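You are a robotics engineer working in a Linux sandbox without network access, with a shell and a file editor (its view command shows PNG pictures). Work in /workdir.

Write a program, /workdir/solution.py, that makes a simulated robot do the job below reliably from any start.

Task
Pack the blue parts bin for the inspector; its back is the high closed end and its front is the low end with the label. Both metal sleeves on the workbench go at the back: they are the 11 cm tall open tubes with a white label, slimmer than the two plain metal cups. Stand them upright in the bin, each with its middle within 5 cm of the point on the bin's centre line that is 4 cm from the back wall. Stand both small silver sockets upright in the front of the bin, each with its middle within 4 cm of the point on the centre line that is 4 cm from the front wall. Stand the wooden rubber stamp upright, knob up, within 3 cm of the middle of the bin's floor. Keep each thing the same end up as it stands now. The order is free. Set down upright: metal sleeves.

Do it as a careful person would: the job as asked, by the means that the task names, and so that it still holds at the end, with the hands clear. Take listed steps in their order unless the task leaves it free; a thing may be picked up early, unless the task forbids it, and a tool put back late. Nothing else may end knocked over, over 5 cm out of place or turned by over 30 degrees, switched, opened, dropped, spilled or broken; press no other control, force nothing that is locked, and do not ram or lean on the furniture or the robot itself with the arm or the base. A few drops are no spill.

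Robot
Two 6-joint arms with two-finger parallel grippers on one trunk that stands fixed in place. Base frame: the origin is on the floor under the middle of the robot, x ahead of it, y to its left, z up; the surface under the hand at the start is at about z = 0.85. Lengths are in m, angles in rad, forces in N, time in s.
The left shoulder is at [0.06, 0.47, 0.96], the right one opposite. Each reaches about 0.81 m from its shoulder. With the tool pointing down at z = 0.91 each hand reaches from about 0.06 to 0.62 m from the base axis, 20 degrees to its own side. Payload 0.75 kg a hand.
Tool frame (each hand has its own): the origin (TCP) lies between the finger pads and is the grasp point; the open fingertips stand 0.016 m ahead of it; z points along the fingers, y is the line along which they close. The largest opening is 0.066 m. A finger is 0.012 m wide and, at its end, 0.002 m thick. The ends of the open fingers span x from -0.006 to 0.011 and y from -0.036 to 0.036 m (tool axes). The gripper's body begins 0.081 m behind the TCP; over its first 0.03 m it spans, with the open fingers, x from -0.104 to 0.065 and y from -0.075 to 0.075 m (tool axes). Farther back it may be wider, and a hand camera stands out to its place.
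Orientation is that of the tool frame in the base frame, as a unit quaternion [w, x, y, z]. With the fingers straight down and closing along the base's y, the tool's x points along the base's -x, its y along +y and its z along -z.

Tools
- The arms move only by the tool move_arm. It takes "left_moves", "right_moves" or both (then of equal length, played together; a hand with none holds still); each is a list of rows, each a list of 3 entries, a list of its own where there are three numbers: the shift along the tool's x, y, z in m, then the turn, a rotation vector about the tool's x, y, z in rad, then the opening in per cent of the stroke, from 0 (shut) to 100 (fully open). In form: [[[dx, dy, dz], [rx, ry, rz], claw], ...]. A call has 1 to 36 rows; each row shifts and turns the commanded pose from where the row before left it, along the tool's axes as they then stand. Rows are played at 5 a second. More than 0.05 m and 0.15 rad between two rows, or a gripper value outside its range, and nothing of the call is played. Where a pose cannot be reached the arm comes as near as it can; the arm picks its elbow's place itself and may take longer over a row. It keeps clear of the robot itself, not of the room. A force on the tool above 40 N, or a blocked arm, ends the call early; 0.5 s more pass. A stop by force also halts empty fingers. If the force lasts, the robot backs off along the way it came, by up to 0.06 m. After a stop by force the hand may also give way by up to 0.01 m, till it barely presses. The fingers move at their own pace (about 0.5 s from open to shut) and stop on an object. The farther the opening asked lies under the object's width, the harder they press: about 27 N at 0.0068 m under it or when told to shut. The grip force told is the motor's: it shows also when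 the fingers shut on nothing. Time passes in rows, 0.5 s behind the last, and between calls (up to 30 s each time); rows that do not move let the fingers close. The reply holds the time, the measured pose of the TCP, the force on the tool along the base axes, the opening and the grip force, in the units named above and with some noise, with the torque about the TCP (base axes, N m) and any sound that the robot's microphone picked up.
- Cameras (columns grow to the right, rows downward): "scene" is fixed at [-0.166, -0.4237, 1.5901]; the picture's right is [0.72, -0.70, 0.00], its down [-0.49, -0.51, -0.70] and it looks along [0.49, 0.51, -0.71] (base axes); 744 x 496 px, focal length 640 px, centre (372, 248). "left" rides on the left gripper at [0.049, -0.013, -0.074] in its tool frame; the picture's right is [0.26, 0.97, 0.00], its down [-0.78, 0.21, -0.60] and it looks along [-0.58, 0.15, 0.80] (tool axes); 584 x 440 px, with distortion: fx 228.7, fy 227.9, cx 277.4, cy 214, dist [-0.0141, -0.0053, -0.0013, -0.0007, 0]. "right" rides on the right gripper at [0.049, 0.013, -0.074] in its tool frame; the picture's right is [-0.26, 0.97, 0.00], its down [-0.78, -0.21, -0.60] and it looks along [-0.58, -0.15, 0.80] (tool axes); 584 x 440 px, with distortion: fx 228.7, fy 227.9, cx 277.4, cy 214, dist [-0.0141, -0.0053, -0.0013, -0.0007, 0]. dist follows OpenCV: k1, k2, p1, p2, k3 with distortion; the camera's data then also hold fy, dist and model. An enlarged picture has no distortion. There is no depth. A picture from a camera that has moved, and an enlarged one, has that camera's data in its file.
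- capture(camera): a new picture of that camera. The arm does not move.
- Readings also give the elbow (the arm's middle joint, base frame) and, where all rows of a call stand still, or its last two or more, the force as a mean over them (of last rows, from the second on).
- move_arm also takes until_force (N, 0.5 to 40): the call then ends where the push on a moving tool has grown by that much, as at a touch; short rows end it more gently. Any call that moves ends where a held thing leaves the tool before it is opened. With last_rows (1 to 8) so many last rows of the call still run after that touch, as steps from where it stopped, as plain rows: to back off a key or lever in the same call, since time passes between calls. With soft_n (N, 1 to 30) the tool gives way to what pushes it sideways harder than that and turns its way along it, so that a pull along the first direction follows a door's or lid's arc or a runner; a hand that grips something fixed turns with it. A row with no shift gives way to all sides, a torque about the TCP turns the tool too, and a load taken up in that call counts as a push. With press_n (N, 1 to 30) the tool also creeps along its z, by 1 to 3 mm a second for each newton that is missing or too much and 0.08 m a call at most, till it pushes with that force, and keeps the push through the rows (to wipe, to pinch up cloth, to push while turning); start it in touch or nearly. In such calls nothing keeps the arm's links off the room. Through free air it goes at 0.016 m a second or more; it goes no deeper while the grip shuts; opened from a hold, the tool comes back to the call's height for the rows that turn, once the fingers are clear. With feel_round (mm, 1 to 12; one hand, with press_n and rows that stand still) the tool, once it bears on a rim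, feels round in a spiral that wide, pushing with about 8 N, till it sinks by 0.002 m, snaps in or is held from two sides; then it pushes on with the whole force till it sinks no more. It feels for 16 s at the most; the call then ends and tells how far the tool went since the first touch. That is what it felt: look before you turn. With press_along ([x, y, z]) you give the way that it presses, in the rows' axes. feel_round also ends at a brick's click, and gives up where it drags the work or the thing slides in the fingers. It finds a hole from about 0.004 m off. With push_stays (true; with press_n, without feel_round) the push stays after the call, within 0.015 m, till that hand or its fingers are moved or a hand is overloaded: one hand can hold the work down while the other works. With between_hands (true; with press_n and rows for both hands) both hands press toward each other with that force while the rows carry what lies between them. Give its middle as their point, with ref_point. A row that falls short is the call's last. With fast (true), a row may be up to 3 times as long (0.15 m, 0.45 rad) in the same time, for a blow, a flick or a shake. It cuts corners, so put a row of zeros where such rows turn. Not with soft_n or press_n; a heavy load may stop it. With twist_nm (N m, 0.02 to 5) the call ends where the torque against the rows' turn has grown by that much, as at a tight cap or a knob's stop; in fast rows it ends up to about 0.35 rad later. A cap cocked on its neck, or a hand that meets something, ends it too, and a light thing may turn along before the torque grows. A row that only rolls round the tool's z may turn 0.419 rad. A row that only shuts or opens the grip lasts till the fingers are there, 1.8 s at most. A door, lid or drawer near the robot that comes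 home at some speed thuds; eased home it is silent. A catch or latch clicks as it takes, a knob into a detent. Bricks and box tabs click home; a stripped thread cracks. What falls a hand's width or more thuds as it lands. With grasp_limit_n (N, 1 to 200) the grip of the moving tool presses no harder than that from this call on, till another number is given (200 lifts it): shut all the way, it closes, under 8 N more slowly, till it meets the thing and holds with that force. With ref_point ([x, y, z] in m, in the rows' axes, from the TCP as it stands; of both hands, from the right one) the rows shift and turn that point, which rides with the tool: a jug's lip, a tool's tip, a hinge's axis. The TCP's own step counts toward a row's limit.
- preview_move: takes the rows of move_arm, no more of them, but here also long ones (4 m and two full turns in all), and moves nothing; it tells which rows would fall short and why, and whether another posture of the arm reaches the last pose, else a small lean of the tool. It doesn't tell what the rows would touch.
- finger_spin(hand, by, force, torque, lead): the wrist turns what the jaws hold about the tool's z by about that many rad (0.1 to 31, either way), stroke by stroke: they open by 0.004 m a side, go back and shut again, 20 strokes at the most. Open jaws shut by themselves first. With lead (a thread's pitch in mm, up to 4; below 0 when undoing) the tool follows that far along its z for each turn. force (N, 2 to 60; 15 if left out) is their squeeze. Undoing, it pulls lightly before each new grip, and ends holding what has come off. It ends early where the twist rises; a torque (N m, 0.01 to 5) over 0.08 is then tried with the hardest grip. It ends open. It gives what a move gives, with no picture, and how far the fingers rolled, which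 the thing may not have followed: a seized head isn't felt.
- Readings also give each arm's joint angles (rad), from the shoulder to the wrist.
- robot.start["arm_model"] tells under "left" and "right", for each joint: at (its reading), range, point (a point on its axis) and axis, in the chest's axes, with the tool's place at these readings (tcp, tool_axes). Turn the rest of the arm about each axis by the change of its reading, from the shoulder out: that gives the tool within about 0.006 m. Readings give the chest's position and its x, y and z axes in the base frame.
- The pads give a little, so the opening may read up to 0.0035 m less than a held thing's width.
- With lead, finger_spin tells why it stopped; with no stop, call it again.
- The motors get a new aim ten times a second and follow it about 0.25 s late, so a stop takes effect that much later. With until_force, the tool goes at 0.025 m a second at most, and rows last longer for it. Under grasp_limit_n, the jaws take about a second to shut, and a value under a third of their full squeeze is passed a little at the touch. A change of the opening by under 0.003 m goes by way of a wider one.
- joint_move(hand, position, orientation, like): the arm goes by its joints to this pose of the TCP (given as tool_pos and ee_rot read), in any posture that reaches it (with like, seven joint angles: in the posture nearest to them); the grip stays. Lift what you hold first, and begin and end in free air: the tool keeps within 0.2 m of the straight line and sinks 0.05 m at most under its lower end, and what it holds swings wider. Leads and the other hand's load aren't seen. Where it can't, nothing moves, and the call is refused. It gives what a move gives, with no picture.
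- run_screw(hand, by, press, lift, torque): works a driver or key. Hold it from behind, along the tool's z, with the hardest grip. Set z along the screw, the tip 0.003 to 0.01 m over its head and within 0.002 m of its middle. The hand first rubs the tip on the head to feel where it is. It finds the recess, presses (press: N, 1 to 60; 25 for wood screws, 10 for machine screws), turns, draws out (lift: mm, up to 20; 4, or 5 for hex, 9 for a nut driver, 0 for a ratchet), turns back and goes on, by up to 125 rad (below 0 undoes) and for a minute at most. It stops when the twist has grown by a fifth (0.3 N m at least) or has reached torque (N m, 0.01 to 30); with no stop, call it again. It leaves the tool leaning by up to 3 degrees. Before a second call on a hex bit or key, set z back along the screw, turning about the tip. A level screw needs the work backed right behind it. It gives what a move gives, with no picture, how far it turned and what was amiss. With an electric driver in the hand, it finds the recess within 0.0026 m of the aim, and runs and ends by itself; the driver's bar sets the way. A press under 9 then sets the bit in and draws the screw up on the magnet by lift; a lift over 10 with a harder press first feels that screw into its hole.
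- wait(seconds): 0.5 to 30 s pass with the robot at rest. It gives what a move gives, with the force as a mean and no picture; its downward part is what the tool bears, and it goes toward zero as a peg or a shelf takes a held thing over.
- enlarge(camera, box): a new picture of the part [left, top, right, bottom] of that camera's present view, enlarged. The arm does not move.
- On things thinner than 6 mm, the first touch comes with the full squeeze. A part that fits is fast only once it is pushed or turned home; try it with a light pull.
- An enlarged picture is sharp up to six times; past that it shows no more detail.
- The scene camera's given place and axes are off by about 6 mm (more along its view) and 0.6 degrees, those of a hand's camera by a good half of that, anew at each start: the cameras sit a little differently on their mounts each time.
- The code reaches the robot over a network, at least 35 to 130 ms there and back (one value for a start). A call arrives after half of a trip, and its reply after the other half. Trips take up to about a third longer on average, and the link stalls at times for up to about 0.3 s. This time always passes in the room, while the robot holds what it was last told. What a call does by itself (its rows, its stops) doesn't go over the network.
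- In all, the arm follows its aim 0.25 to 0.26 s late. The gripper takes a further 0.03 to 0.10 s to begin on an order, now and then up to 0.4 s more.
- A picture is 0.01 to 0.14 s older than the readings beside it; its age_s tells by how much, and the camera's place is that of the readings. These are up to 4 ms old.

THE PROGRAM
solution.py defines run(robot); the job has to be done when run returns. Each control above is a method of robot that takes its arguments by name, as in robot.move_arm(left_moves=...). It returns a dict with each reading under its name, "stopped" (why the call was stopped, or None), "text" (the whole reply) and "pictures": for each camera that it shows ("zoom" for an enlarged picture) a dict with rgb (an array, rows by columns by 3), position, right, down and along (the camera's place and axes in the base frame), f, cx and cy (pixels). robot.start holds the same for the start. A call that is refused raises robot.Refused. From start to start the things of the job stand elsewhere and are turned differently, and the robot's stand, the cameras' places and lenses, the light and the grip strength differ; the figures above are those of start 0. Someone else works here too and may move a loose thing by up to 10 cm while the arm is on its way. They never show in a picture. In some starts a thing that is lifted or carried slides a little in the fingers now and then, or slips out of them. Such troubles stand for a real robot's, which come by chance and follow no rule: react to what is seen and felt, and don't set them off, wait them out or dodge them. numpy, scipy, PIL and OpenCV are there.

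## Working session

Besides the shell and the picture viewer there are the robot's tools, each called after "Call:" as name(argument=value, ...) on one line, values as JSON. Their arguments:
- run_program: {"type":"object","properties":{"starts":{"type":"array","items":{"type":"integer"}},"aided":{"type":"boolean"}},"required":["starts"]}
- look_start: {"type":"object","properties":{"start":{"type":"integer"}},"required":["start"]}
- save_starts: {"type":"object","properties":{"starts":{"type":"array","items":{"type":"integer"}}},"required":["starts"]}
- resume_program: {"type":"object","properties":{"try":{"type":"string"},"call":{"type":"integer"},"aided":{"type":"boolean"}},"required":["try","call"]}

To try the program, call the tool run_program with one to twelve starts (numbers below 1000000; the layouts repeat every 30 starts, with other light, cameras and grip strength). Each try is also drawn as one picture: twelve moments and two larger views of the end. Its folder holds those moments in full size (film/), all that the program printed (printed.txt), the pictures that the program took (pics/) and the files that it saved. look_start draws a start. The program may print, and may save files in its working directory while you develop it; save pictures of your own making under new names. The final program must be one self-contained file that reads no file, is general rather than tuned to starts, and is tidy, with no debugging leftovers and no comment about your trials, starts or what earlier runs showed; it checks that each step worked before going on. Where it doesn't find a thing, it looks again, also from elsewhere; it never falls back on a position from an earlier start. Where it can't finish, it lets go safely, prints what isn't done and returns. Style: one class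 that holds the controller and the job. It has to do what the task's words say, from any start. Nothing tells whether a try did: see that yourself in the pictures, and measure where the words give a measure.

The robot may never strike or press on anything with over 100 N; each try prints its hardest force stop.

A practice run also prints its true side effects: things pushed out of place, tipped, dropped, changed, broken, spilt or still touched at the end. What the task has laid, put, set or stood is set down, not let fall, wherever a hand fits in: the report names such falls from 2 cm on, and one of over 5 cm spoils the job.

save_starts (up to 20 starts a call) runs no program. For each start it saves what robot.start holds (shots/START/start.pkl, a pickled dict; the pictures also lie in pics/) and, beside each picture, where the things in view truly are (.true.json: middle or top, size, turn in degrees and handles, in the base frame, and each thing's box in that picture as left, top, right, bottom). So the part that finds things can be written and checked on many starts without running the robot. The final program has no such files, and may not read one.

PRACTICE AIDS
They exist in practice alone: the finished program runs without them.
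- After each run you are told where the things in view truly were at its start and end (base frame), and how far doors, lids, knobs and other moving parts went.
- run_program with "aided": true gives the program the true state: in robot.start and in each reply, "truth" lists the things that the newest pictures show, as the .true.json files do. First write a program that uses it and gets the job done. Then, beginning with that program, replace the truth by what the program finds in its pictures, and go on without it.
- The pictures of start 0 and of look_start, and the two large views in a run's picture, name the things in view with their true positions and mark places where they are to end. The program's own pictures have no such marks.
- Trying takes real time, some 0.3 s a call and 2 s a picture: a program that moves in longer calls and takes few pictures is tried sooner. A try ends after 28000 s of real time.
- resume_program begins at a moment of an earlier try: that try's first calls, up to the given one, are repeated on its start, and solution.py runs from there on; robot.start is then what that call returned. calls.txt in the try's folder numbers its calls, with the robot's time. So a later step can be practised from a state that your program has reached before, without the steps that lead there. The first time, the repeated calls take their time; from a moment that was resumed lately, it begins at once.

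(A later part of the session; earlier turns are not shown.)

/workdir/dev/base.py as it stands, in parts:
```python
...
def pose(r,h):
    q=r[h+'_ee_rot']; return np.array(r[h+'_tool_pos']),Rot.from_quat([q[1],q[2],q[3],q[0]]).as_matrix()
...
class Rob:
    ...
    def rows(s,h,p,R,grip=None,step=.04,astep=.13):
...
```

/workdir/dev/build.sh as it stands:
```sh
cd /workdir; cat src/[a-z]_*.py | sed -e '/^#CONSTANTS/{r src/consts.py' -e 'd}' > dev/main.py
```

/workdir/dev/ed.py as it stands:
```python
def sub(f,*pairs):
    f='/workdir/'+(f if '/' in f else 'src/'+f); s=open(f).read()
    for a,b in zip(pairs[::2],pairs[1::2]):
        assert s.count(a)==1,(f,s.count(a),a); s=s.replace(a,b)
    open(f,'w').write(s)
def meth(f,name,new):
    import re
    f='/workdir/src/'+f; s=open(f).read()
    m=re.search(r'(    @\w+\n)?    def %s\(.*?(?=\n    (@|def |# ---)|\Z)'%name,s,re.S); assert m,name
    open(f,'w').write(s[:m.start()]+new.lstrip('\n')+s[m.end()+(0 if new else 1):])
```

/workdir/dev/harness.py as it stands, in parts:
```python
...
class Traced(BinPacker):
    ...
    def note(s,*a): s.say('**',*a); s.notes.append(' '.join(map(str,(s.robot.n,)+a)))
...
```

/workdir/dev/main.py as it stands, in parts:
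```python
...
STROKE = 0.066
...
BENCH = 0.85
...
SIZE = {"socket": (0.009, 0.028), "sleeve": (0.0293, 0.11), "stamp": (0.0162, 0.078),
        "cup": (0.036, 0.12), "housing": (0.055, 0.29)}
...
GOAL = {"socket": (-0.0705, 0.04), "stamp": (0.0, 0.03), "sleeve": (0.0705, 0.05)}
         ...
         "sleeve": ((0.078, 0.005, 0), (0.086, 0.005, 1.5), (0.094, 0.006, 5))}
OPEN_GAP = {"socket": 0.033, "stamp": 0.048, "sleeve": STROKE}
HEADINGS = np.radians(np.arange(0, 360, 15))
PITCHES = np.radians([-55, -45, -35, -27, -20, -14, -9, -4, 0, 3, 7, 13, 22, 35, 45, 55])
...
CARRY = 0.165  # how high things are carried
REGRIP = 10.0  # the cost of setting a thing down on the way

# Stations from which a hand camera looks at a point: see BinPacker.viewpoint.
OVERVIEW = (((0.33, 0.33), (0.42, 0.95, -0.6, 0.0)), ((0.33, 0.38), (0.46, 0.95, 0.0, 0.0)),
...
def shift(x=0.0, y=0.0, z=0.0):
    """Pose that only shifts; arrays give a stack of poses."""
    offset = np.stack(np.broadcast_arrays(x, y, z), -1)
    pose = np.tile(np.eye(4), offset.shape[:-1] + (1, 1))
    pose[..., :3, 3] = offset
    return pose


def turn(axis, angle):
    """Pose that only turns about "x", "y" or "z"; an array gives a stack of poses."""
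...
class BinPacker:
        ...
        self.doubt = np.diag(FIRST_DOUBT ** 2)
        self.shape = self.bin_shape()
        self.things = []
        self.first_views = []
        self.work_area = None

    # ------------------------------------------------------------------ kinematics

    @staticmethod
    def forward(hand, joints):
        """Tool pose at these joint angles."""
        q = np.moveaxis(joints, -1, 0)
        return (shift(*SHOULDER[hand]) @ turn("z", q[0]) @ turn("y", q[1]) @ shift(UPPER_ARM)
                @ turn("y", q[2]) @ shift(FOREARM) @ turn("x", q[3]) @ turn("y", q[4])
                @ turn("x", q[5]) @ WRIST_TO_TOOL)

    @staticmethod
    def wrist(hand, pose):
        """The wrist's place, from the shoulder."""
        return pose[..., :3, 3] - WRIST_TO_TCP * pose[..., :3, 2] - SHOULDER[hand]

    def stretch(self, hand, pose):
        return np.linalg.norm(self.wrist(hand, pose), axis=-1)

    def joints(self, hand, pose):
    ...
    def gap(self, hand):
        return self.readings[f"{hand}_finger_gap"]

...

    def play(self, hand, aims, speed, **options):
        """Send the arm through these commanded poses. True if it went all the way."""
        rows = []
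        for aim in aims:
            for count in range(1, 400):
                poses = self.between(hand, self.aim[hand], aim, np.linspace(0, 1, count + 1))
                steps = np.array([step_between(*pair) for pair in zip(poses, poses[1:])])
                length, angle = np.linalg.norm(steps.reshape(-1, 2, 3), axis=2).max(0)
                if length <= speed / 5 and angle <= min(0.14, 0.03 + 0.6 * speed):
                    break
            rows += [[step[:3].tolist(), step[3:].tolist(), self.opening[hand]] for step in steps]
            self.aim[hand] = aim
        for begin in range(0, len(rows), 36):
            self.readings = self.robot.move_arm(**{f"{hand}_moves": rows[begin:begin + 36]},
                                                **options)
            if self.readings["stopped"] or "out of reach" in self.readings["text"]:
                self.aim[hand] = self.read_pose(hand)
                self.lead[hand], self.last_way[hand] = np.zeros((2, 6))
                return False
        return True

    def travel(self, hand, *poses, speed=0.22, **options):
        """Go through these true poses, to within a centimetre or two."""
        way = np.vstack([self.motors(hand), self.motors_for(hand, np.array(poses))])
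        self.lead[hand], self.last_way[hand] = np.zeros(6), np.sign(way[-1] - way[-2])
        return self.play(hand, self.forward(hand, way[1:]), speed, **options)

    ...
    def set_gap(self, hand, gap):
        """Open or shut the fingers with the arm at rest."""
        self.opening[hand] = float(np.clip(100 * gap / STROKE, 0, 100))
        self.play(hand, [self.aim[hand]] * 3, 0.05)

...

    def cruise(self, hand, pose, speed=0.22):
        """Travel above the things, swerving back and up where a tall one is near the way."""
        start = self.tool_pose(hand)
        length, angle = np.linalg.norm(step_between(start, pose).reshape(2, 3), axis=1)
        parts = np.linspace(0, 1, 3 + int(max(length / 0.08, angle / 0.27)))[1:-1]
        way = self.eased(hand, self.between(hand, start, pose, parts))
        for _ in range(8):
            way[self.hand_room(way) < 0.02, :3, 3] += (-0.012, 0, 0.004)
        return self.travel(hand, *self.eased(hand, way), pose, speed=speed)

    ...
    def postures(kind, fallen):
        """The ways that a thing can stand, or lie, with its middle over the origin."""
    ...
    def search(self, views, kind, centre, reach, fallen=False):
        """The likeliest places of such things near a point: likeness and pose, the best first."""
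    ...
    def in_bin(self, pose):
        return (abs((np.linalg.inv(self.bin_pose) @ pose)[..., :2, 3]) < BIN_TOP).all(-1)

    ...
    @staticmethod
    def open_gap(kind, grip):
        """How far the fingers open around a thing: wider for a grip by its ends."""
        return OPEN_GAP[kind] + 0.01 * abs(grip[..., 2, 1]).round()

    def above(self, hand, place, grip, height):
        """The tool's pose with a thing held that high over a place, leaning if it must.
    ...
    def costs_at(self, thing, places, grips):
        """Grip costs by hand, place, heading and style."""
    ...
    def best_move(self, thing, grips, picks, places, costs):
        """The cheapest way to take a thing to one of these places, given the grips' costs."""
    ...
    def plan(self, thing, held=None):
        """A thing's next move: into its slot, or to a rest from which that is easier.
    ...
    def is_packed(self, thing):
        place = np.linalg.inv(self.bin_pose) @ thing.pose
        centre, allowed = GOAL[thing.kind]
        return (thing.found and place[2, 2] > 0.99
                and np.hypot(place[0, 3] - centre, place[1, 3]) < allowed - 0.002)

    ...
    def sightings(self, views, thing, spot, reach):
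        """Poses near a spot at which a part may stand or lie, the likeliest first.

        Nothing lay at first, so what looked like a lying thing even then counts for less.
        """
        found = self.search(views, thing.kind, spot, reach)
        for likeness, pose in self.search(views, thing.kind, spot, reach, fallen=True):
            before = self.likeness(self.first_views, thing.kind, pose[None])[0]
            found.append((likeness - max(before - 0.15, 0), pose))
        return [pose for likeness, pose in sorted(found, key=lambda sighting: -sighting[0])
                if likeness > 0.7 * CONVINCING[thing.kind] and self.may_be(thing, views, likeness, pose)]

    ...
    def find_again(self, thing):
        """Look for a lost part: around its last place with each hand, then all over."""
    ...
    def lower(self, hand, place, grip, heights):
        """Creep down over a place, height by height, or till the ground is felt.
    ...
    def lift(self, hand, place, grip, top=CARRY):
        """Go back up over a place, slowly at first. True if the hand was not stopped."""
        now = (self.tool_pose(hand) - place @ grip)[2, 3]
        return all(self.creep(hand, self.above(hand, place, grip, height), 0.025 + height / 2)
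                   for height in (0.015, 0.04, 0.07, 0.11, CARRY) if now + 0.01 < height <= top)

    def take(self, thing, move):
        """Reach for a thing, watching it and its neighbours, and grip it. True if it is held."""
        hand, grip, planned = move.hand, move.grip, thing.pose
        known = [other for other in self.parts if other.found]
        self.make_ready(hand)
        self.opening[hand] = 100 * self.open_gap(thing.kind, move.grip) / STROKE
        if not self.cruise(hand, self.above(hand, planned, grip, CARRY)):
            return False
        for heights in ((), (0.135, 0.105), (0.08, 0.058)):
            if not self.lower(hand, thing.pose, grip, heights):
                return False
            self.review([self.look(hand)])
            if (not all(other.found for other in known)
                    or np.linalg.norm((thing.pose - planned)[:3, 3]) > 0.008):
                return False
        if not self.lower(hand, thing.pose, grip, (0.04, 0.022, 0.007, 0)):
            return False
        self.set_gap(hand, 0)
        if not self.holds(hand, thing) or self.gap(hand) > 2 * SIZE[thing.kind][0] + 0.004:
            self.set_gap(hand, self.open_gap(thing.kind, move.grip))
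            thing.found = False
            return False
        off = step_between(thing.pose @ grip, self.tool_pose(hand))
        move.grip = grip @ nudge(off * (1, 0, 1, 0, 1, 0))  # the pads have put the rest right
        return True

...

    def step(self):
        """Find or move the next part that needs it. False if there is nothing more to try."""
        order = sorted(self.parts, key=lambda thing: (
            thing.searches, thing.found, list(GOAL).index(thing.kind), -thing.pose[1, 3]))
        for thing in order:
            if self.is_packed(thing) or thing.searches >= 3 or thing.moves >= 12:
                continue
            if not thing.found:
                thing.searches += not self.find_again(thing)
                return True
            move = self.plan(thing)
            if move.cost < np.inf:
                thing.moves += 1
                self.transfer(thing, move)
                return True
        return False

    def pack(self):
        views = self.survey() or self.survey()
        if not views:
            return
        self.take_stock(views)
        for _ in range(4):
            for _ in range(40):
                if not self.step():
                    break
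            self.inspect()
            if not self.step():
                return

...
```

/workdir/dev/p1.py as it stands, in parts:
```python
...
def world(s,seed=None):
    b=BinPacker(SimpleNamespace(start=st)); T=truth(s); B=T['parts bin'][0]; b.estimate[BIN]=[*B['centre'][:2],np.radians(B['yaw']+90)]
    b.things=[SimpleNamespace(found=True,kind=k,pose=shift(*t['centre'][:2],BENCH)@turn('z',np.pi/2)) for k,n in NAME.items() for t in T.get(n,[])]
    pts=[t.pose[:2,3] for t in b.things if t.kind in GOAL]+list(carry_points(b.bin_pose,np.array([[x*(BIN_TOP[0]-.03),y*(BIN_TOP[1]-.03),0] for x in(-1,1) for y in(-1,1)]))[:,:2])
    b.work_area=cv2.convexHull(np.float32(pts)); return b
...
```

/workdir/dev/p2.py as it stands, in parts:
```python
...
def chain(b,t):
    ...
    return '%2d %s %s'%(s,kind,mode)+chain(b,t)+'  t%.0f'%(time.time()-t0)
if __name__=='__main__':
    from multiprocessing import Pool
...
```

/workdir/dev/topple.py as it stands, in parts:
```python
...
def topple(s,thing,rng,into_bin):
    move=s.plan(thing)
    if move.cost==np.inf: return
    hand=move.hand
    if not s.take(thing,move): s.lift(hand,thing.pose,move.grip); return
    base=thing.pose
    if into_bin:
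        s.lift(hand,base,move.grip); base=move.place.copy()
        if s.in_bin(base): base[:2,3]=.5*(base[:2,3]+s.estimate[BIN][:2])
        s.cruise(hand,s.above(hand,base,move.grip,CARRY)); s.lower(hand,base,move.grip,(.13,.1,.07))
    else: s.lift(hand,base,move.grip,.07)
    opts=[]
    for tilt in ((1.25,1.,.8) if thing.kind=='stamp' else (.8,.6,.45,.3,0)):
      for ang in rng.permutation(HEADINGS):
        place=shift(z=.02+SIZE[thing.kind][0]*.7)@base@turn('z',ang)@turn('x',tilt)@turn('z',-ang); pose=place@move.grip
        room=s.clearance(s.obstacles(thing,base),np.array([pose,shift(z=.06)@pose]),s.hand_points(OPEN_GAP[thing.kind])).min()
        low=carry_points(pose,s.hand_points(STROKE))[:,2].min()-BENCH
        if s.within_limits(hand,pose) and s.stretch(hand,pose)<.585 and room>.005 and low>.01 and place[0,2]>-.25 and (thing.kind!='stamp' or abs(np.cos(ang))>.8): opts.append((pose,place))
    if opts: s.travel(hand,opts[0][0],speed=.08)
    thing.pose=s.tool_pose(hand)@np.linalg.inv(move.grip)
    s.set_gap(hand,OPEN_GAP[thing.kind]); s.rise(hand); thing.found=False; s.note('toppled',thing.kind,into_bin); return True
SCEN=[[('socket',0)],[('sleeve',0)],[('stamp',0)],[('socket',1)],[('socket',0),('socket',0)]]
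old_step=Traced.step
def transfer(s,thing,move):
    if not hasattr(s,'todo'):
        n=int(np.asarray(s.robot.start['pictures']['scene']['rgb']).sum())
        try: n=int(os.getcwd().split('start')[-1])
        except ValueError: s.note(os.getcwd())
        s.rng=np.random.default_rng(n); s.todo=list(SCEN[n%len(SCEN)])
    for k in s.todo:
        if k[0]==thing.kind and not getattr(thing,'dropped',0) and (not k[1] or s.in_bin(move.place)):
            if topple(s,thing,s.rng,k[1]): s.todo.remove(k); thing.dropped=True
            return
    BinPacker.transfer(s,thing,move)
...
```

View /workdir/dev/a.jpg

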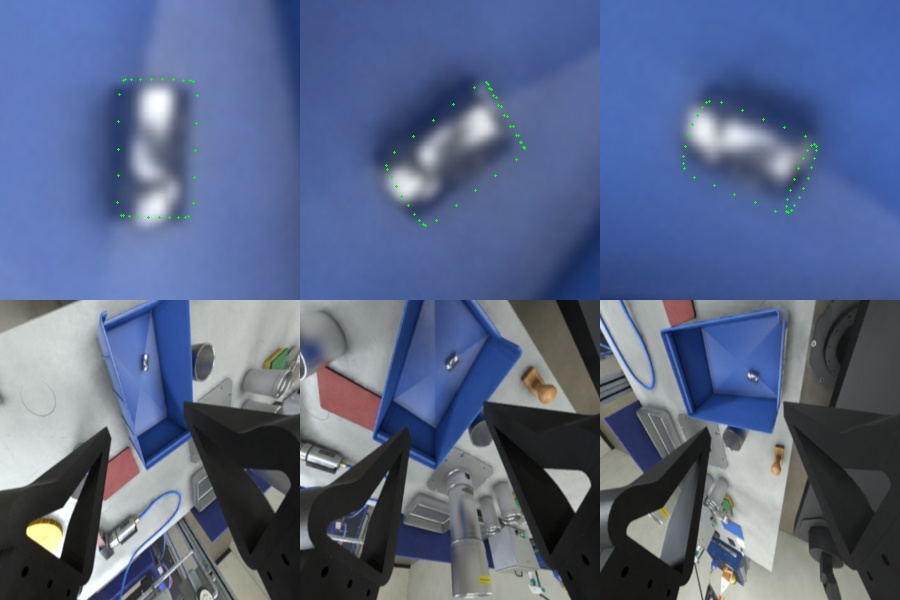

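```bash
cd /workdir/dev && grep -n "OPEN_GAP" ../src/*.py *.py | grep -v "main.py\|good_" ; python - <<'EOF'
from ed import *
sub('consts.py','''OPEN_GAP = {"socket": 0.033, "stamp": 0.048, "sleeve": STROKE}
''','')
meth('e_plan.py','open_gap','''
    @staticmethod
    def width(kind, grip):
        """A thing's width between the pads: its length, in a grip by its ends."""
        return np.where(abs(grip[..., 2, 1]) > 0.5, SIZE[kind][1], 2 * SIZE[kind][0])

    def open_gap(self, kind, grip):
        return np.minimum(self.width(kind, grip) + 0.0155, STROKE)
''')
sub('g_job.py','self.gap(hand) > 2 * SIZE[thing.kind][0] + 0.004','self.gap(hand) > self.width(thing.kind, grip) + 0.004',
'''        self.opening[hand] = 100 * self.open_gap(thing.kind, move.grip) / STROKE
''','''        self.opening[hand] = float(100 * self.open_gap(thing.kind, grip) / STROKE)
''',
'''            if self.is_packed(thing) or thing.searches >= 3 or thing.moves >= 12:
                continue
            if not thing.found:
                thing.searches += not self.find_again(thing)
                return True
            move = self.plan(thing)
''','''            if not thing.found and thing.searches < 3:
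                thing.searches += not self.find_again(thing)
                return True
            if not thing.found or self.is_packed(thing) or thing.moves >= 12:
                continue
            move = self.plan(thing)
''')
sub('f_look.py','''        return [pose for likeness, pose in sorted(found, key=lambda sighting: -sighting[0])
''','''        found.sort(key=lambda sighting: min(np.linalg.norm(sighting[1][:2, 3] - spot[:2]), 0.2) - sighting[0])
        return [pose for likeness, pose in found
''','the likeliest first.','the likeliest and nearest first.')
s=open('topple.py').read().replace('OPEN_GAP[thing.kind]','float(s.open_gap(thing.kind,move.grip))'); open('topple.py','w').write(s)
EOF
cd ..; sh dev/build.sh; cat > dev/p3.py <<'EOF'
from p2 import *
def last(a):
    s,i=a; b=world(s)
    P=sorted([t for t in b.things if t.kind in GOAL],key=lambda t:(list(GOAL).index(t.kind),-t.pose[1,3])); t=P[i]
    for u in P:
        if u is not t: chain(b,u)
    return '%2d %s'%(s,t.kind)+chain(b,t)
if __name__=='__main__':
    from multiprocessing import Pool
    for o in Pool(2).imap(last,[(s,i) for i in (0,2) for s in range(1,30,3)]): print(o,flush=True)
EOF
python dev/p3.py; sh dev/lg.sh 017_start2 308 316 200
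```

```text
../src/consts.py:43:OPEN_GAP = {"socket": 0.033, "stamp": 0.048, "sleeve": STROKE}
../src/e_plan.py:108:        return OPEN_GAP[kind] + 0.01 * abs(grip[..., 2, 1]).round()
t20.py:12:        pts=b.hand_points(OPEN_GAP['socket']); h=way[0,:,2,:3]@pts.T+way[0,:,2,3:]-b.ground(s)
topple.py:19:        room=s.clearance(s.obstacles(thing,base),np.array([pose,shift(z=.06)@pose]),s.hand_points(OPEN_GAP[thing.kind])).min()
topple.py:24:    s.set_gap(hand,OPEN_GAP[thing.kind]); s.rise(hand); thing.found=False; s.note('toppled',thing.kind,into_bin); return True
 1 socket L 13 s0>0 up1
 4 socket R 29 s20>20 up1(390,-300) R 17 s4>4 up1
 7 socket L 33 s13>13 up1(300,210) R 28 s55>55 up1(360,-210) R 6 s9>9 up1
10 socket R 24 s9>9 up1
13 socket L 20 s20>20 up1(300,90) R 10 s9>9 up1
16 socket L 5 s0>0 up1
19 socket R 4 s0>0 up1
22 socket R 6 s3>3 up1
25 socket R 34 s4>4 up1
28 socket R 15 s9>9 up1
 1 stamp L 19 s13>13 up1
 4 stamp L 18 s9>9 up1(270,30) R 9 s0>0 up1
 7 stamp L 36 s0>0 up1(300,210) R 31 s55>55 up1(360,-210) R 8 s0>0 up1
10 stamp L 18 s4>4 up1(270,30) R 8 s0>0 up1
13 stamp L 20 s4>4 up1(300,60) R 9 s7>7 up1
16 stamp L 11 s3>3 up1
19 stamp L 18 s4>4 up1(270,30) R 8 s0>0 up1
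22 stamp L 19 s9>9 up1(300,30) R 13 s7>7 up1
25 stamp R 17 s22>22 up1(330,-330) R 7 s0>0 up1
28 stamp L 18 s9>9 up1(300,30) R 10 s7>7 up1
[310 t459]  lower True 0 (0,1,0)(1,0,0)(0,-1,1)(0,0,-1) [1.5, -0.6, 6.2] 1.8
[311 t461]  gap 0 -> 59.2 [1.5, -0.6, 6.2] foot 0 tilt 0
  !! call 315 t 465.8 ['stopped in row 3 (right hand): the held thing left the tool; the commanded pose is now the measured one']
[315 t466]  lift False (-1,-1,-7)(-1,1,-2)(-1,0,-1)(0,-1,-19)
```

```bash
cd /workdir/dev && python - <<'EOF'
from ed import *
meth('g_job.py','step','''
    def step(self):
        """Find or move the next part that needs it. False if there is nothing more to try.

        The low things go first, but one that is hard to find or to get at waits for the others.
        """
        order = sorted(self.parts, key=lambda thing: (
            thing.searches, thing.found, list(GOAL).index(thing.kind), -thing.pose[1, 3]))
        best, chosen = SimpleNamespace(cost=np.inf), None
        for thing in order:
            if not thing.found and thing.searches < 3:
                thing.searches += not self.find_again(thing)
                return True
            if thing.found and not self.is_packed(thing) and thing.moves < 12:
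                move = self.plan(thing)
                if move.cost < best.cost:
                    best, chosen = move, thing
                if move.cost < AWKWARD:
                    break
        if chosen:
            chosen.moves += 1
            self.transfer(chosen, best)
        return chosen is not None
''')
sub('consts.py','''REGRIP = 10.0  # the cost of setting a thing down on the way
''','''REGRIP = 10.0  # the cost of setting a thing down on the way
AWKWARD = 60.0  # the cost of a move that is better left for later
''')
sub('b_motion.py','''            self.readings = self.robot.move_arm(**{f"{hand}_moves": rows[begin:begin + 36]},
                                                **options)
            if self.readings["stopped"] or "out of reach" in self.readings["text"]:
''','''            if not self.send(hand, rows[begin:begin + 36]):
''','''    def play(self, hand, aims, speed, **options):
''','''    def send(self, hand, rows):
        """Have the robot play these rows. True if it played them all."""
        try:
            self.readings = self.robot.move_arm(**{f"{hand}_moves": rows})
        except self.robot.Refused:
            return False
        return not self.readings["stopped"] and "out of reach" not in self.readings["text"]

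    def play(self, hand, aims, speed):
''','speed=0.22, **options):','speed=0.22):','speed, **options)','speed)')
sub('f_look.py','''        found = self.search(views, thing.kind, spot, reach)
''','''        if not views:
            return []
        found = self.search(views, thing.kind, spot, reach)
''')
sub('dev/topple.py','''SCEN=[[('socket',0)],[('sleeve',0)],[('stamp',0)],[('socket',1)],[('socket',0),('socket',0)]]
''','''def lay(s,thing,rng,into_bin):
    grips,sc=s.grips(thing.kind,True); picks=s.costs_at(thing,[thing.pose],grips)[:,0]+sc; po=s.postures(thing.kind,True)
    rests=[shift(*(thing.pose[:2,3]+rng.normal(0,.03,2)),BENCH)@turn('z',rng.uniform(0,7))@po[rng.integers(len(po))] for _ in range(150)]
    rests=[r for r in rests if r[0,3]>.29 and not s.in_bin(r)]; s.heading_costs=lambda t,p:np.r_[0,np.full(23,np.inf if t.kind=='stamp' else 0)]
    move=s.best_move(thing,grips,picks,rests,s.costs_at(thing,rests,grips)); del s.heading_costs
    if move.cost==np.inf: s.note('cannot lay'); return True
    hand=move.hand; o=thing.pose
    if not s.take(thing,move): s.lift(hand,thing.pose,move.grip); return
    thing.found=False; s.lift(hand,o,move.grip); s.cruise(hand,s.above(hand,move.place,move.grip,CARRY)); s.lower(hand,move.place,move.grip,(.13,.1,.07,.04,.02))
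    s.set_gap(hand,STROKE); s.lift(hand,move.place,move.grip); thing.pose=shift(z=.05)@o; s.note('laid',thing.kind); return True
SCEN=[[('socket',0)],[('sleeve',0)],[('stamp',0)],[('socket',1)],[('socket',0),('socket',1)]]
''','if topple(s,thing,s.rng,k[1])',"if (topple if k[0]=='socket' else lay)(s,thing,s.rng,k[1])")
EOF
cd ..; sh dev/build.sh; grep -n "options" dev/main.py; python dev/p1.py 0 1; python -c "import solution"
```

```text
1241:                options = [(pose, self.close_fits(views, thing.kind, pose))
1243:                pose, fits = max(options, default=(None, []),
 0 |so R 15 p-9 |so R 2 p-4 |st L 9 p22* |sl R 10 p-35* |sl R 5 p0*  t5
 1 |so L 3 p-14 |so R 1 p-4 |st L 3 p13 |sl L 7 p-35* |sl R 5 p13*  t3
```

Call:
run_program(starts=[0,3,68,61,71,62,82,87,69,84,75,73], aided=true)

```text
start 0: the program ran to its end; ended at 450 s after 299 calls; force stops 0; side effects: none; picture: runs/018_start0/film.png
truly, at the start (base frame, m): socket middle [0.301, 0.086, 0.864], turned 42.0 degrees; parts bin top [0.38, -0.078, 0.854], turned -91.0 degrees; socket middle [0.294, -0.328, 0.864], turned 147.0 degrees; rubber stamp middle [0.305, 0.172, 0.889], turned -90.0 degrees; metal sleeve middle [0.406, 0.083, 0.905], turned -95.0 degrees; metal sleeve middle [0.316, -0.236, 0.905], turned 72.0 degrees; parts bin middle [0.38, -0.078, 0.912], turned -91.0 degrees; scouring pad middle [0.545, -0.255, 0.855]; filter housing middle [0.605, 0.165, 0.995], turned -86.0 degrees; filter bowl middle [0.54, 0.375, 0.91], turned -90.0 degrees; dust cap middle [0.57, -0.53, 0.858], turned -90.0 degrees; sander trigger middle [0.751, -0.293, 0.902], turned to -0.0 degrees (shut 0.0, open 6.0); belt sander middle [0.669, -0.332, 0.868], turned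 -90.0 degrees; filter bowl middle [0.65, 0.39, 0.91], turned -90.0 degrees
truly, at the end (base frame, m): socket middle [0.315, -0.078, 0.868], turned -79.0 degrees; parts bin top [0.38, -0.078, 0.854], turned -91.0 degrees; socket middle [0.325, -0.047, 0.868], turned 177.0 degrees; rubber stamp middle [0.366, -0.09, 0.893], turned -91.0 degrees; metal sleeve middle [0.425, -0.113, 0.909], turned -106.0 degrees; metal sleeve middle [0.426, -0.043, 0.909], turned 87.0 degrees; filter bowl middle [0.54, 0.375, 0.91], turned -90.0 degrees; sponge middle [0.54, 0.52, 0.866]; dust cap middle [0.57, -0.53, 0.858], turned -90.0 degrees; nut middle [0.592, 0.64, 0.868], turned -50.0 degrees
truly, parts that move: sander trigger turns from 0 (shut) to 6 (open) degrees: -0 at the start, -0 to -0 on the way, -0 at the end
64 toppled socket 0; 79 find_again True socket(306,87,864) err(-1,0,0) T0
The bin is packed. cpu 40

start 3: the program ran to its end; ended at 567 s after 370 calls; force stops 0; side effects: socket tipped; picture: runs/018_start3/film.png
truly, at the start (base frame, m): socket middle [0.326, 0.043, 0.864], turned 97.0 degrees; parts bin top [0.42, -0.1, 0.854], turned -90.0 degrees; socket middle [0.327, -0.393, 0.864], turned 121.0 degrees; rubber stamp middle [0.298, 0.122, 0.889], turned -90.0 degrees; metal sleeve middle [0.417, 0.025, 0.905], turned 94.0 degrees; metal sleeve middle [0.493, -0.31, 0.905], turned -3.0 degrees; parts bin middle [0.42, -0.1, 0.912], turned -90.0 degrees; scouring pad middle [0.595, -0.255, 0.855]; filter housing middle [0.655, 0.165, 0.995], turned -86.0 degrees
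truly, at the end (base frame, m): socket middle [0.388, -0.112, 0.862], turned 155.0 degrees; parts bin top [0.42, -0.1, 0.854], turned -90.0 degrees; socket middle [0.363, -0.069, 0.868], turned 147.0 degrees; rubber stamp middle [0.411, -0.09, 0.893], turned -41.0 degrees; metal sleeve middle [0.468, -0.064, 0.909], turned 76.0 degrees; metal sleeve middle [0.466, -0.131, 0.909], turned 12.0 degrees; dust cap middle [0.62, -0.53, 0.858], turned -90.0 degrees
truly, parts that move: sander trigger turns from 0 (shut) to 6 (open) degrees: -0 at the start, -0 to -0 on the way, -0 at the end
111 toppled socket 1; 126 find_again True socket(380,-120,863) tilt90 err(-3,-8,1) T90; 245 no plan socket False; 288 no plan socket False; 296 lost sleeve(490,-312,905) err(12,-63,0) T0; 296 take failed sleeve; 313 find_again True sleeve(476,-249,905) err(-2,0,0) T0; 313 no plan socket False; 355 no plan socket False; 369 no plan socket False
Not done: not standing in its place in the bin: socket. cpu 84

start 68: the program ran to its end; ended at 444 s after 270 calls; force stops 0; side effects: socket tipped; socket was dropped, not set down; socket was let fall 7 cm into its place; picture: runs/018_start68/film.png
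truly, at the start (base frame, m): socket middle [0.263, 0.105, 0.864], turned -82.0 degrees; parts bin top [0.37, -0.05, 0.854], turned -90.0 degrees; socket middle [0.264, -0.264, 0.864], turned 148.0 degrees; rubber stamp middle [0.255, 0.301, 0.889], turned -90.0 degrees; metal sleeve middle [0.41, 0.209, 0.905], turned -14.0 degrees; metal sleeve middle [0.391, -0.258, 0.905], turned -13.0 degrees; parts bin middle [0.37, -0.05, 0.912], turned -90.0 degrees; scouring pad middle [0.545, -0.205, 0.855]; filter housing middle [0.605, 0.215, 0.995], turned -86.0 degrees; filter bowl middle [0.54, 0.425, 0.91], turned -90.0 degrees; dust cap middle [0.57, -0.48, 0.858], turned -90.0 degrees
truly, at the end (base frame, m): socket middle [0.32, -0.093, 0.862], turned 120.0 degrees; parts bin top [0.37, -0.05, 0.854], turned -90.0 degrees; socket middle [0.314, -0.03, 0.868], turned 140.0 degrees; rubber stamp middle [0.359, -0.052, 0.893], turned -78.0 degrees; metal sleeve middle [0.417, -0.087, 0.909], turned -33.0 degrees; metal sleeve middle [0.416, -0.014, 0.909], turned 22.0 degrees; dust cap middle [0.57, -0.48, 0.858], turned -90.0 degrees
truly, parts that move: sander trigger turns from 0 (shut) to 6 (open) degrees: -0 at the start, -0 to -0 on the way, -0 at the end
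69 toppled socket 1; 96 find_again True socket(320,-90,863) tilt90 err(-2,2,1) T90; 96 no plan socket False; 135 no plan socket False; 174 no plan socket False; 214 no plan socket False; 255 no plan socket False; 269 no plan socket False
Not done: not standing in its place in the bin: socket. cpu 77

start 61: the program ran to its end; ended at 490 s after 347 calls; force stops 0; side effects: sleeve tipped; picture: runs/018_start61/film.png
truly, at the start (base frame, m): socket middle [0.28, 0.109, 0.864], turned -162.0 degrees; parts bin top [0.359, -0.063, 0.854], turned -97.0 degrees; socket middle [0.3, -0.267, 0.864], turned 6.0 degrees; rubber stamp middle [0.327, 0.203, 0.889], turned -90.0 degrees; metal sleeve middle [0.396, 0.14, 0.905], turned 73.0 degrees; metal sleeve middle [0.376, -0.319, 0.905], turned 2.0 degrees; parts bin middle [0.359, -0.063, 0.912], turned -97.0 degrees; filter housing middle [0.605, 0.165, 0.995], turned -86.0 degrees; scouring pad middle [0.545, -0.255, 0.855]; filter bowl middle [0.54, 0.375, 0.91], turned -90.0 degrees; filter bowl middle [0.65, 0.39, 0.91], turned -90.0 degrees
truly, at the end (base frame, m): socket middle [0.3, -0.084, 0.868], turned 177.0 degrees; parts bin top [0.359, -0.064, 0.854], turned -97.0 degrees; socket middle [0.307, -0.035, 0.868], turned 101.0 degrees; rubber stamp middle [0.343, -0.076, 0.893], turned -116.0 degrees; metal sleeve middle [0.402, -0.109, 0.909], turned 151.0 degrees; metal sleeve middle [0.408, -0.032, 0.909], turned 25.0 degrees; filter bowl middle [0.54, 0.375, 0.91], turned -90.0 degrees; sponge middle [0.54, 0.52, 0.866]; dust cap middle [0.57, -0.53, 0.858], turned -90.0 degrees; nut middle [0.592, 0.64, 0.868], turned -50.0 degrees
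truly, parts that move: sander trigger turns from 0 (shut) to 6 (open) degrees: -0 at the start, -0 to -0 on the way, -0 at the end
229 laid sleeve; 244 find_again True sleeve(391,181,879) tilt90 err(-1,-0,0) T90
The bin is packed. cpu 42

start 71: the program ran to its end; ended at 624 s after 436 calls; force stops 0; side effects: none; picture: runs/018_start71/film.png
truly, at the start (base frame, m): socket middle [0.276, -0.01, 0.864], turned 143.0 degrees; parts bin top [0.392, -0.109, 0.854], turned 176.0 degrees; socket middle [0.278, -0.399, 0.864], turned -80.0 degrees; rubber stamp middle [0.296, 0.182, 0.889], turned -90.0 degrees; metal sleeve middle [0.367, 0.17, 0.905], turned -87.0 degrees; metal sleeve middle [0.409, -0.28, 0.905], turned 9.0 degrees; parts bin middle [0.392, -0.109, 0.912], turned 176.0 degrees; scouring pad middle [0.545, -0.255, 0.855]; filter housing middle [0.605, 0.165, 0.995], turned -86.0 degrees; dust cap middle [0.57, -0.53, 0.858], turned -90.0 degrees; filter bowl middle [0.54, 0.375, 0.91], turned -90.0 degrees
truly, at the end (base frame, m): socket middle [0.426, -0.054, 0.868], turned 139.0 degrees; parts bin top [0.392, -0.109, 0.854], turned 176.0 degrees; socket middle [0.381, -0.052, 0.868], turned -40.0 degrees; rubber stamp middle [0.402, -0.091, 0.893], turned -123.0 degrees; metal sleeve middle [0.424, -0.155, 0.909], turned -164.0 degrees; metal sleeve middle [0.352, -0.148, 0.909], turned -84.0 degrees; filter bowl middle [0.54, 0.375, 0.91], turned -90.0 degrees; sponge middle [0.54, 0.52, 0.866]; dust cap middle [0.57, -0.53, 0.858], turned -90.0 degrees; nut middle [0.592, 0.64, 0.868], turned -50.0 degrees
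truly, parts that move: sander trigger turns from 0 (shut) to 6 (open) degrees: -0 at the start, -0 to -0 on the way, -0 at the end
230 laid sleeve; 245 find_again True sleeve(367,236,879) tilt90 err(-0,-1,-1) T90; 349  in hand (-0,8,3) 5 deg sleeve(371,-143,1064) tilt5 err(0,-2,0) T4
The bin is packed. cpu 49

start 62: the program ran to its end; ended at 497 s after 341 calls; force stops 0; side effects: none; picture: runs/018_start62/film.png
truly, at the start (base frame, m): socket middle [0.264, 0.022, 0.864], turned 67.0 degrees; parts bin top [0.321, -0.098, 0.854], turned -95.0 degrees; socket middle [0.282, -0.405, 0.864], turned -138.0 degrees; rubber stamp middle [0.417, 0.259, 0.889], turned -90.0 degrees; metal sleeve middle [0.388, 0.184, 0.905], turned 178.0 degrees; metal sleeve middle [0.369, -0.281, 0.905], turned 75.0 degrees; parts bin middle [0.321, -0.098, 0.912], turned -95.0 degrees; scouring pad middle [0.545, -0.255, 0.855]; filter housing middle [0.605, 0.165, 0.995], turned -86.0 degrees; filter bowl middle [0.54, 0.375, 0.91], turned -90.0 degrees; sander trigger middle [0.751, -0.293, 0.902], turned to -0.0 degrees (shut 0.0, open 6.0); dust cap middle [0.57, -0.53, 0.858], turned -90.0 degrees; belt sander middle [0.669, -0.332, 0.868], turned -90.0 degrees
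truly, at the end (base frame, m): socket middle [0.26, -0.113, 0.868], turned 62.0 degrees; parts bin top [0.316, -0.098, 0.854], turned -95.0 degrees; socket middle [0.262, -0.079, 0.868], turned -76.0 degrees; rubber stamp middle [0.308, -0.112, 0.893], turned -140.0 degrees; metal sleeve middle [0.361, -0.138, 0.909], turned 158.0 degrees; metal sleeve middle [0.365, -0.064, 0.909], turned 100.0 degrees; filter bowl middle [0.54, 0.375, 0.91], turned -90.0 degrees; dust cap middle [0.57, -0.53, 0.858], turned -90.0 degrees
truly, parts that move: sander trigger turns from 0 (shut) to 6 (open) degrees: -0 at the start, -0 to -0 on the way, -0 at the end
153 laid stamp; 169 find_again True stamp(365,279,865) tilt90 err(2,2,-1) T89
The bin is packed. cpu 40

start 82: the program ran to its end; ended at 534 s after 375 calls; force stops 0; side effects: none; picture: runs/018_start82/film.png
truly, at the start (base frame, m): socket middle [0.289, 0.053, 0.864], turned -82.0 degrees; parts bin top [0.338, -0.133, 0.854], turned -33.0 degrees; socket middle [0.271, -0.377, 0.864], turned -44.0 degrees; rubber stamp middle [0.402, 0.304, 0.889], turned -90.0 degrees; metal sleeve middle [0.432, 0.057, 0.905], turned 82.0 degrees; metal sleeve middle [0.334, -0.383, 0.905], turned 162.0 degrees; parts bin middle [0.338, -0.133, 0.912], turned -33.0 degrees; scouring pad middle [0.545, -0.255, 0.855]; dust cap middle [0.57, -0.53, 0.858], turned -90.0 degrees; filter housing middle [0.605, 0.165, 0.995], turned -86.0 degrees; belt sander middle [0.669, -0.332, 0.868], turned -90.0 degrees; sander trigger middle [0.751, -0.293, 0.902], turned to -0.0 degrees (shut 0.0, open 6.0); filter bowl middle [0.54, 0.375, 0.91], turned -90.0 degrees
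truly, at the end (base frame, m): socket middle [0.332, -0.193, 0.868], turned -115.0 degrees; parts bin top [0.338, -0.133, 0.854], turned -33.0 degrees; socket middle [0.295, -0.17, 0.868], turned 24.0 degrees; rubber stamp middle [0.344, -0.145, 0.893], turned 134.0 degrees; metal sleeve middle [0.393, -0.113, 0.909], turned 35.0 degrees; metal sleeve middle [0.333, -0.075, 0.909], turned -146.0 degrees; dust cap middle [0.57, -0.53, 0.858], turned -90.0 degrees
truly, parts that move: sander trigger turns from 0 (shut) to 6 (open) degrees: -0 at the start, -0 to -0 on the way, -0 at the end; tare key slides from 0 (shut) to 2 (open) mm: -0 at the start, -0 to -0 on the way, -0 at the end
88 lost sleeve(330,-381,905) err(-7,65,0) T0; 88 take failed socket; 100 find_again True sleeve(340,-448,905) err(3,-1,0) T0; 169 laid stamp; 185  examine False (412,284,874)  True; 194  examine False (425,321,874)  True; 203 find_again True stamp(412,284,874) tilt105 err(-3,2,2) T108
The bin is packed. cpu 42

start 87: the program ran to its end; ended at 747 s after 529 calls; force stops 0; side effects: none; picture: runs/018_start87/film.png
truly, at the start (base frame, m): socket middle [0.302, 0.097, 0.864], turned -29.0 degrees; parts bin top [0.349, -0.1, 0.854], turned -23.0 degrees; socket middle [0.314, -0.306, 0.864], turned -107.0 degrees; rubber stamp middle [0.286, 0.276, 0.889], turned -90.0 degrees; metal sleeve middle [0.405, 0.105, 0.905], turned 106.0 degrees; metal sleeve middle [0.481, -0.341, 0.905], turned 99.0 degrees; parts bin middle [0.349, -0.1, 0.912], turned -23.0 degrees; scouring pad middle [0.595, -0.255, 0.855]; filter housing middle [0.655, 0.165, 0.995], turned -86.0 degrees; dust cap middle [0.62, -0.53, 0.858], turned -90.0 degrees
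truly, at the end (base frame, m): socket middle [0.369, -0.169, 0.868], turned -60.0 degrees; parts bin top [0.366, -0.106, 0.854], turned -26.0 degrees; socket middle [0.315, -0.143, 0.868], turned -84.0 degrees; rubber stamp middle [0.37, -0.125, 0.893], turned 137.0 degrees; metal sleeve middle [0.419, -0.068, 0.909], turned 114.0 degrees; metal sleeve middle [0.354, -0.051, 0.909], turned 132.0 degrees; dust cap middle [0.62, -0.53, 0.858], turned -90.0 degrees
truly, parts that move: sander trigger turns from 0 (shut) to 6 (open) degrees: -0 at the start, -0 to -0 on the way, -0 at the end
-67,909) tilt7 err(15,-5,-2) T3; 339 lost stamp(348,-117,893) err(0,0,0) T0; 339 lost socket(350,-161,868) err(-1,0,0) T0; 339 lost socket(296,-139,868) err(2,-0,0) T0; 357 find_again True socket(311,-142,868) err(16,-3,0) T0; 372 find_again True socket(365,-168,868) err(15,-6,0) T0; 387 find_again True stamp(365,-122,893) err(17,-5,0) T0; 387 no plan socket False; 408 bin True (17,-7,-60); 408 lost sleeve(422,-89,909) err(19,-11,0) T0; 408 lost socket(378,-176,868) err(14,-7,0) T0; 427 lost socket(327,-149,868) err(17,-5,0) T0; 444 find_again True socket(311,-143,868) err(1,1,0) T0; 459 find_again True socket(365,-168,868) err(0,2,0) T0; 474 find_again True sleeve(415,-67,909) err(0,2,0) T0
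The bin is packed. cpu 66

start 69: the program ran to its end; ended at 596 s after 380 calls; force stops 0; side effects: socket tipped; socket was let fall 3 cm into its place; picture: runs/018_start69/film.png
truly, at the start (base frame, m): socket middle [0.282, 0.037, 0.864], turned -153.0 degrees; parts bin top [0.334, -0.097, 0.854], turned 92.0 degrees; socket middle [0.279, -0.408, 0.864], turned -5.0 degrees; rubber stamp middle [0.305, 0.321, 0.889], turned -90.0 degrees; metal sleeve middle [0.318, 0.143, 0.905], turned -177.0 degrees; metal sleeve middle [0.336, -0.229, 0.905], turned 85.0 degrees; parts bin middle [0.334, -0.097, 0.912], turned 92.0 degrees; filter housing middle [0.605, 0.165, 0.995], turned -86.0 degrees; scouring pad middle [0.545, -0.255, 0.855]; filter bowl middle [0.54, 0.375, 0.91], turned -90.0 degrees
truly, at the end (base frame, m): socket middle [0.389, -0.066, 0.868], turned -97.0 degrees; parts bin top [0.334, -0.097, 0.854], turned 92.0 degrees; socket middle [0.332, -0.116, 0.862], turned 121.0 degrees; rubber stamp middle [0.35, -0.084, 0.893], turned 167.0 degrees; metal sleeve middle [0.29, -0.137, 0.909], turned 155.0 degrees; metal sleeve middle [0.29, -0.063, 0.909], turned 104.0 degrees; dust cap middle [0.57, -0.53, 0.858], turned -90.0 degrees
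63 toppled socket 0; 80 find_again True socket(317,50,859) tilt90 err(0,-2,0) T90; 186 toppled socket 1; 201 find_again True socket(334,-118,863) tilt90 err(0,-1,1) T90; 201 no plan socket False; 240 no plan socket False; 284 no plan socket False; 324 no plan socket False; 365 no plan socket False; 379 no plan socket False
Not done: not standing in its place in the bin: socket. cpu 89

start 84: the program ran to its end; ended at 878 s after 578 calls; force stops 1, the hardest at 40 N; side effects: none; picture: runs/018_start84/film.png
truly, at the start (base frame, m): socket middle [0.274, 0.026, 0.864], turned -76.0 degrees; parts bin top [0.37, -0.1, 0.854], turned -90.0 degrees; socket middle [0.268, -0.4, 0.864], turned -174.0 degrees; rubber stamp middle [0.289, 0.168, 0.889], turned -90.0 degrees; metal sleeve middle [0.352, 0.05, 0.905], turned -111.0 degrees; metal sleeve middle [0.27, -0.268, 0.905], turned -168.0 degrees; parts bin middle [0.37, -0.1, 0.912], turned -90.0 degrees; scouring pad middle [0.545, -0.255, 0.855]; filter housing middle [0.605, 0.165, 0.995], turned -86.0 degrees
truly, at the end (base frame, m): socket middle [0.315, -0.07, 0.868], turned 92.0 degrees; parts bin top [0.37, -0.101, 0.854], turned -90.0 degrees; socket middle [0.314, -0.115, 0.868], turned -120.0 degrees; rubber stamp middle [0.362, -0.109, 0.893], turned -140.0 degrees; metal sleeve middle [0.413, -0.067, 0.909], turned -127.0 degrees; metal sleeve middle [0.415, -0.134, 0.909], turned -167.0 degrees; filter bowl middle [0.54, 0.375, 0.91], turned -90.0 degrees; sponge middle [0.54, 0.52, 0.866]; dust cap middle [0.57, -0.53, 0.858], turned -90.0 degrees; nut middle [0.592, 0.64, 0.868], turned -50.0 degrees
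truly, parts that move: sander trigger turns from 0 (shut) to 6 (open) degrees: -0 at the start, -0 to -0 on the way, -0 at the end
63 toppled socket 0; 80 find_again True socket(275,28,864) err(0,2,0) T0; 101 no plan socket True; 101 bring failed socket; 103 no plan socket True; 103 bring failed socket; 105 no plan socket True; 105 bring failed socket; 160  in hand (-1,0,-9) 0 deg socket(360,-270,891) err(-1,-2,-11) T3; 182 lost socket(361,-270,864) err(-71,-64,0) T0; 182 take failed socket; 201 find_again True socket(432,-207,864) err(0,-1,0) T0; 266 toppled socket 1; 281 find_again True socket(333,-135,863) tilt90 err(-3,-6,1) T90; 312 stopped in row 2 (right hand): the force on the tool passed its limit at 40; 312  lower False -0.012 (0,0,1)(1,1,6) [-1.0, 0.9, 6.5] 1.5
The bin is packed. cpu 88

start 75: the program ran to its end; ended at 632 s after 447 calls; force stops 0; side effects: none; picture: runs/018_start75/film.png
truly, at the start (base frame, m): socket middle [0.302, 0.072, 0.864], turned -59.0 degrees; parts bin top [0.311, -0.118, 0.854], turned -114.0 degrees; socket middle [0.284, -0.34, 0.864], turned -109.0 degrees; rubber stamp middle [0.363, 0.322, 0.889], turned -90.0 degrees; metal sleeve middle [0.422, 0.129, 0.905], turned -180.0 degrees; metal sleeve middle [0.395, -0.303, 0.905], turned 78.0 degrees; parts bin middle [0.311, -0.118, 0.912], turned -114.0 degrees; scouring pad middle [0.545, -0.255, 0.855]; filter housing middle [0.605, 0.165, 0.995], turned -86.0 degrees; dust cap middle [0.57, -0.53, 0.858], turned -90.0 degrees; sander trigger middle [0.751, -0.293, 0.902], turned to -0.0 degrees (shut 0.0, open 6.0); belt sander middle [0.669, -0.332, 0.868], turned -90.0 degrees; filter bowl middle [0.54, 0.375, 0.91], turned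 -90.0 degrees
truly, at the end (base frame, m): socket middle [0.273, -0.068, 0.868], turned -133.0 degrees; parts bin top [0.313, -0.119, 0.854], turned -115.0 degrees; socket middle [0.261, -0.092, 0.868], turned -98.0 degrees; rubber stamp middle [0.306, -0.112, 0.893], turned -119.0 degrees; metal sleeve middle [0.342, -0.171, 0.909], turned 157.0 degrees; metal sleeve middle [0.371, -0.102, 0.909], turned 100.0 degrees; filter bowl middle [0.54, 0.375, 0.91], turned -90.0 degrees; dust cap middle [0.57, -0.53, 0.858], turned -90.0 degrees
truly, parts that move: sander trigger turns from 0 (shut) to 6 (open) degrees: -0 at the start, -0 to -0 on the way, -0 at the end; tare key slides from 0 (shut) to 2 (open) mm: -0 at the start, -0 to -0 on the way, -0 at the end
63 toppled socket 0; 80 find_again True socket(293,98,859) tilt90 err(-1,1,1) T90; 170 lost socket(302,87,864) err(37,18,0) T0; 170 take failed socket; 190 find_again True socket(235,53,864) err(0,0,0) T0
The bin is packed. cpu 71

start 73: the program ran to its end; ended at 993 s after 654 calls; force stops 0; side effects: socket tipped; picture: runs/018_start73/film.png
truly, at the start (base frame, m): socket middle [0.298, 0.033, 0.864], turned -75.0 degrees; parts bin top [0.334, -0.085, 0.854], turned 86.0 degrees; socket middle [0.299, -0.333, 0.864], turned 70.0 degrees; rubber stamp middle [0.387, 0.327, 0.889], turned -90.0 degrees; metal sleeve middle [0.435, 0.097, 0.905], turned 176.0 degrees; metal sleeve middle [0.428, -0.235, 0.905], turned 164.0 degrees; parts bin middle [0.334, -0.085, 0.912], turned 86.0 degrees; filter housing middle [0.605, 0.165, 0.995], turned -86.0 degrees; scouring pad middle [0.545, -0.255, 0.855]; filter bowl middle [0.54, 0.375, 0.91], turned -90.0 degrees
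truly, at the end (base frame, m): socket middle [0.355, -0.099, 0.862], turned 119.0 degrees; socket middle [0.392, -0.065, 0.868], turned 107.0 degrees; rubber stamp middle [0.344, -0.076, 0.893], turned -155.0 degrees; metal sleeve middle [0.289, -0.117, 0.909], turned 143.0 degrees; metal sleeve middle [0.295, -0.047, 0.909], turned -170.0 degrees; dust cap middle [0.57, -0.53, 0.858], turned -90.0 degrees
truly, parts that move: sander trigger turns from 0 (shut) to 6 (open) degrees: -0 at the start, -0 to -0 on the way, -0 at the end
111 toppled socket 1; 127 find_again True socket(353,-97,863) tilt90 err(-2,-0,1) T90; 127 no plan socket False; 165 no plan socket False; 205 no plan socket False; 245 no plan socket False; 284 no plan socket False; 323 no plan socket False; 362 no plan socket False; 401 no plan socket False; 440 no plan socket False; 479 no plan socket False; 518 no plan socket False; 558 no plan socket False; 599 no plan socket False; 639 no plan socket False; 653 no plan socket False
Not done: not standing in its place in the bin: socket. cpu 186
```

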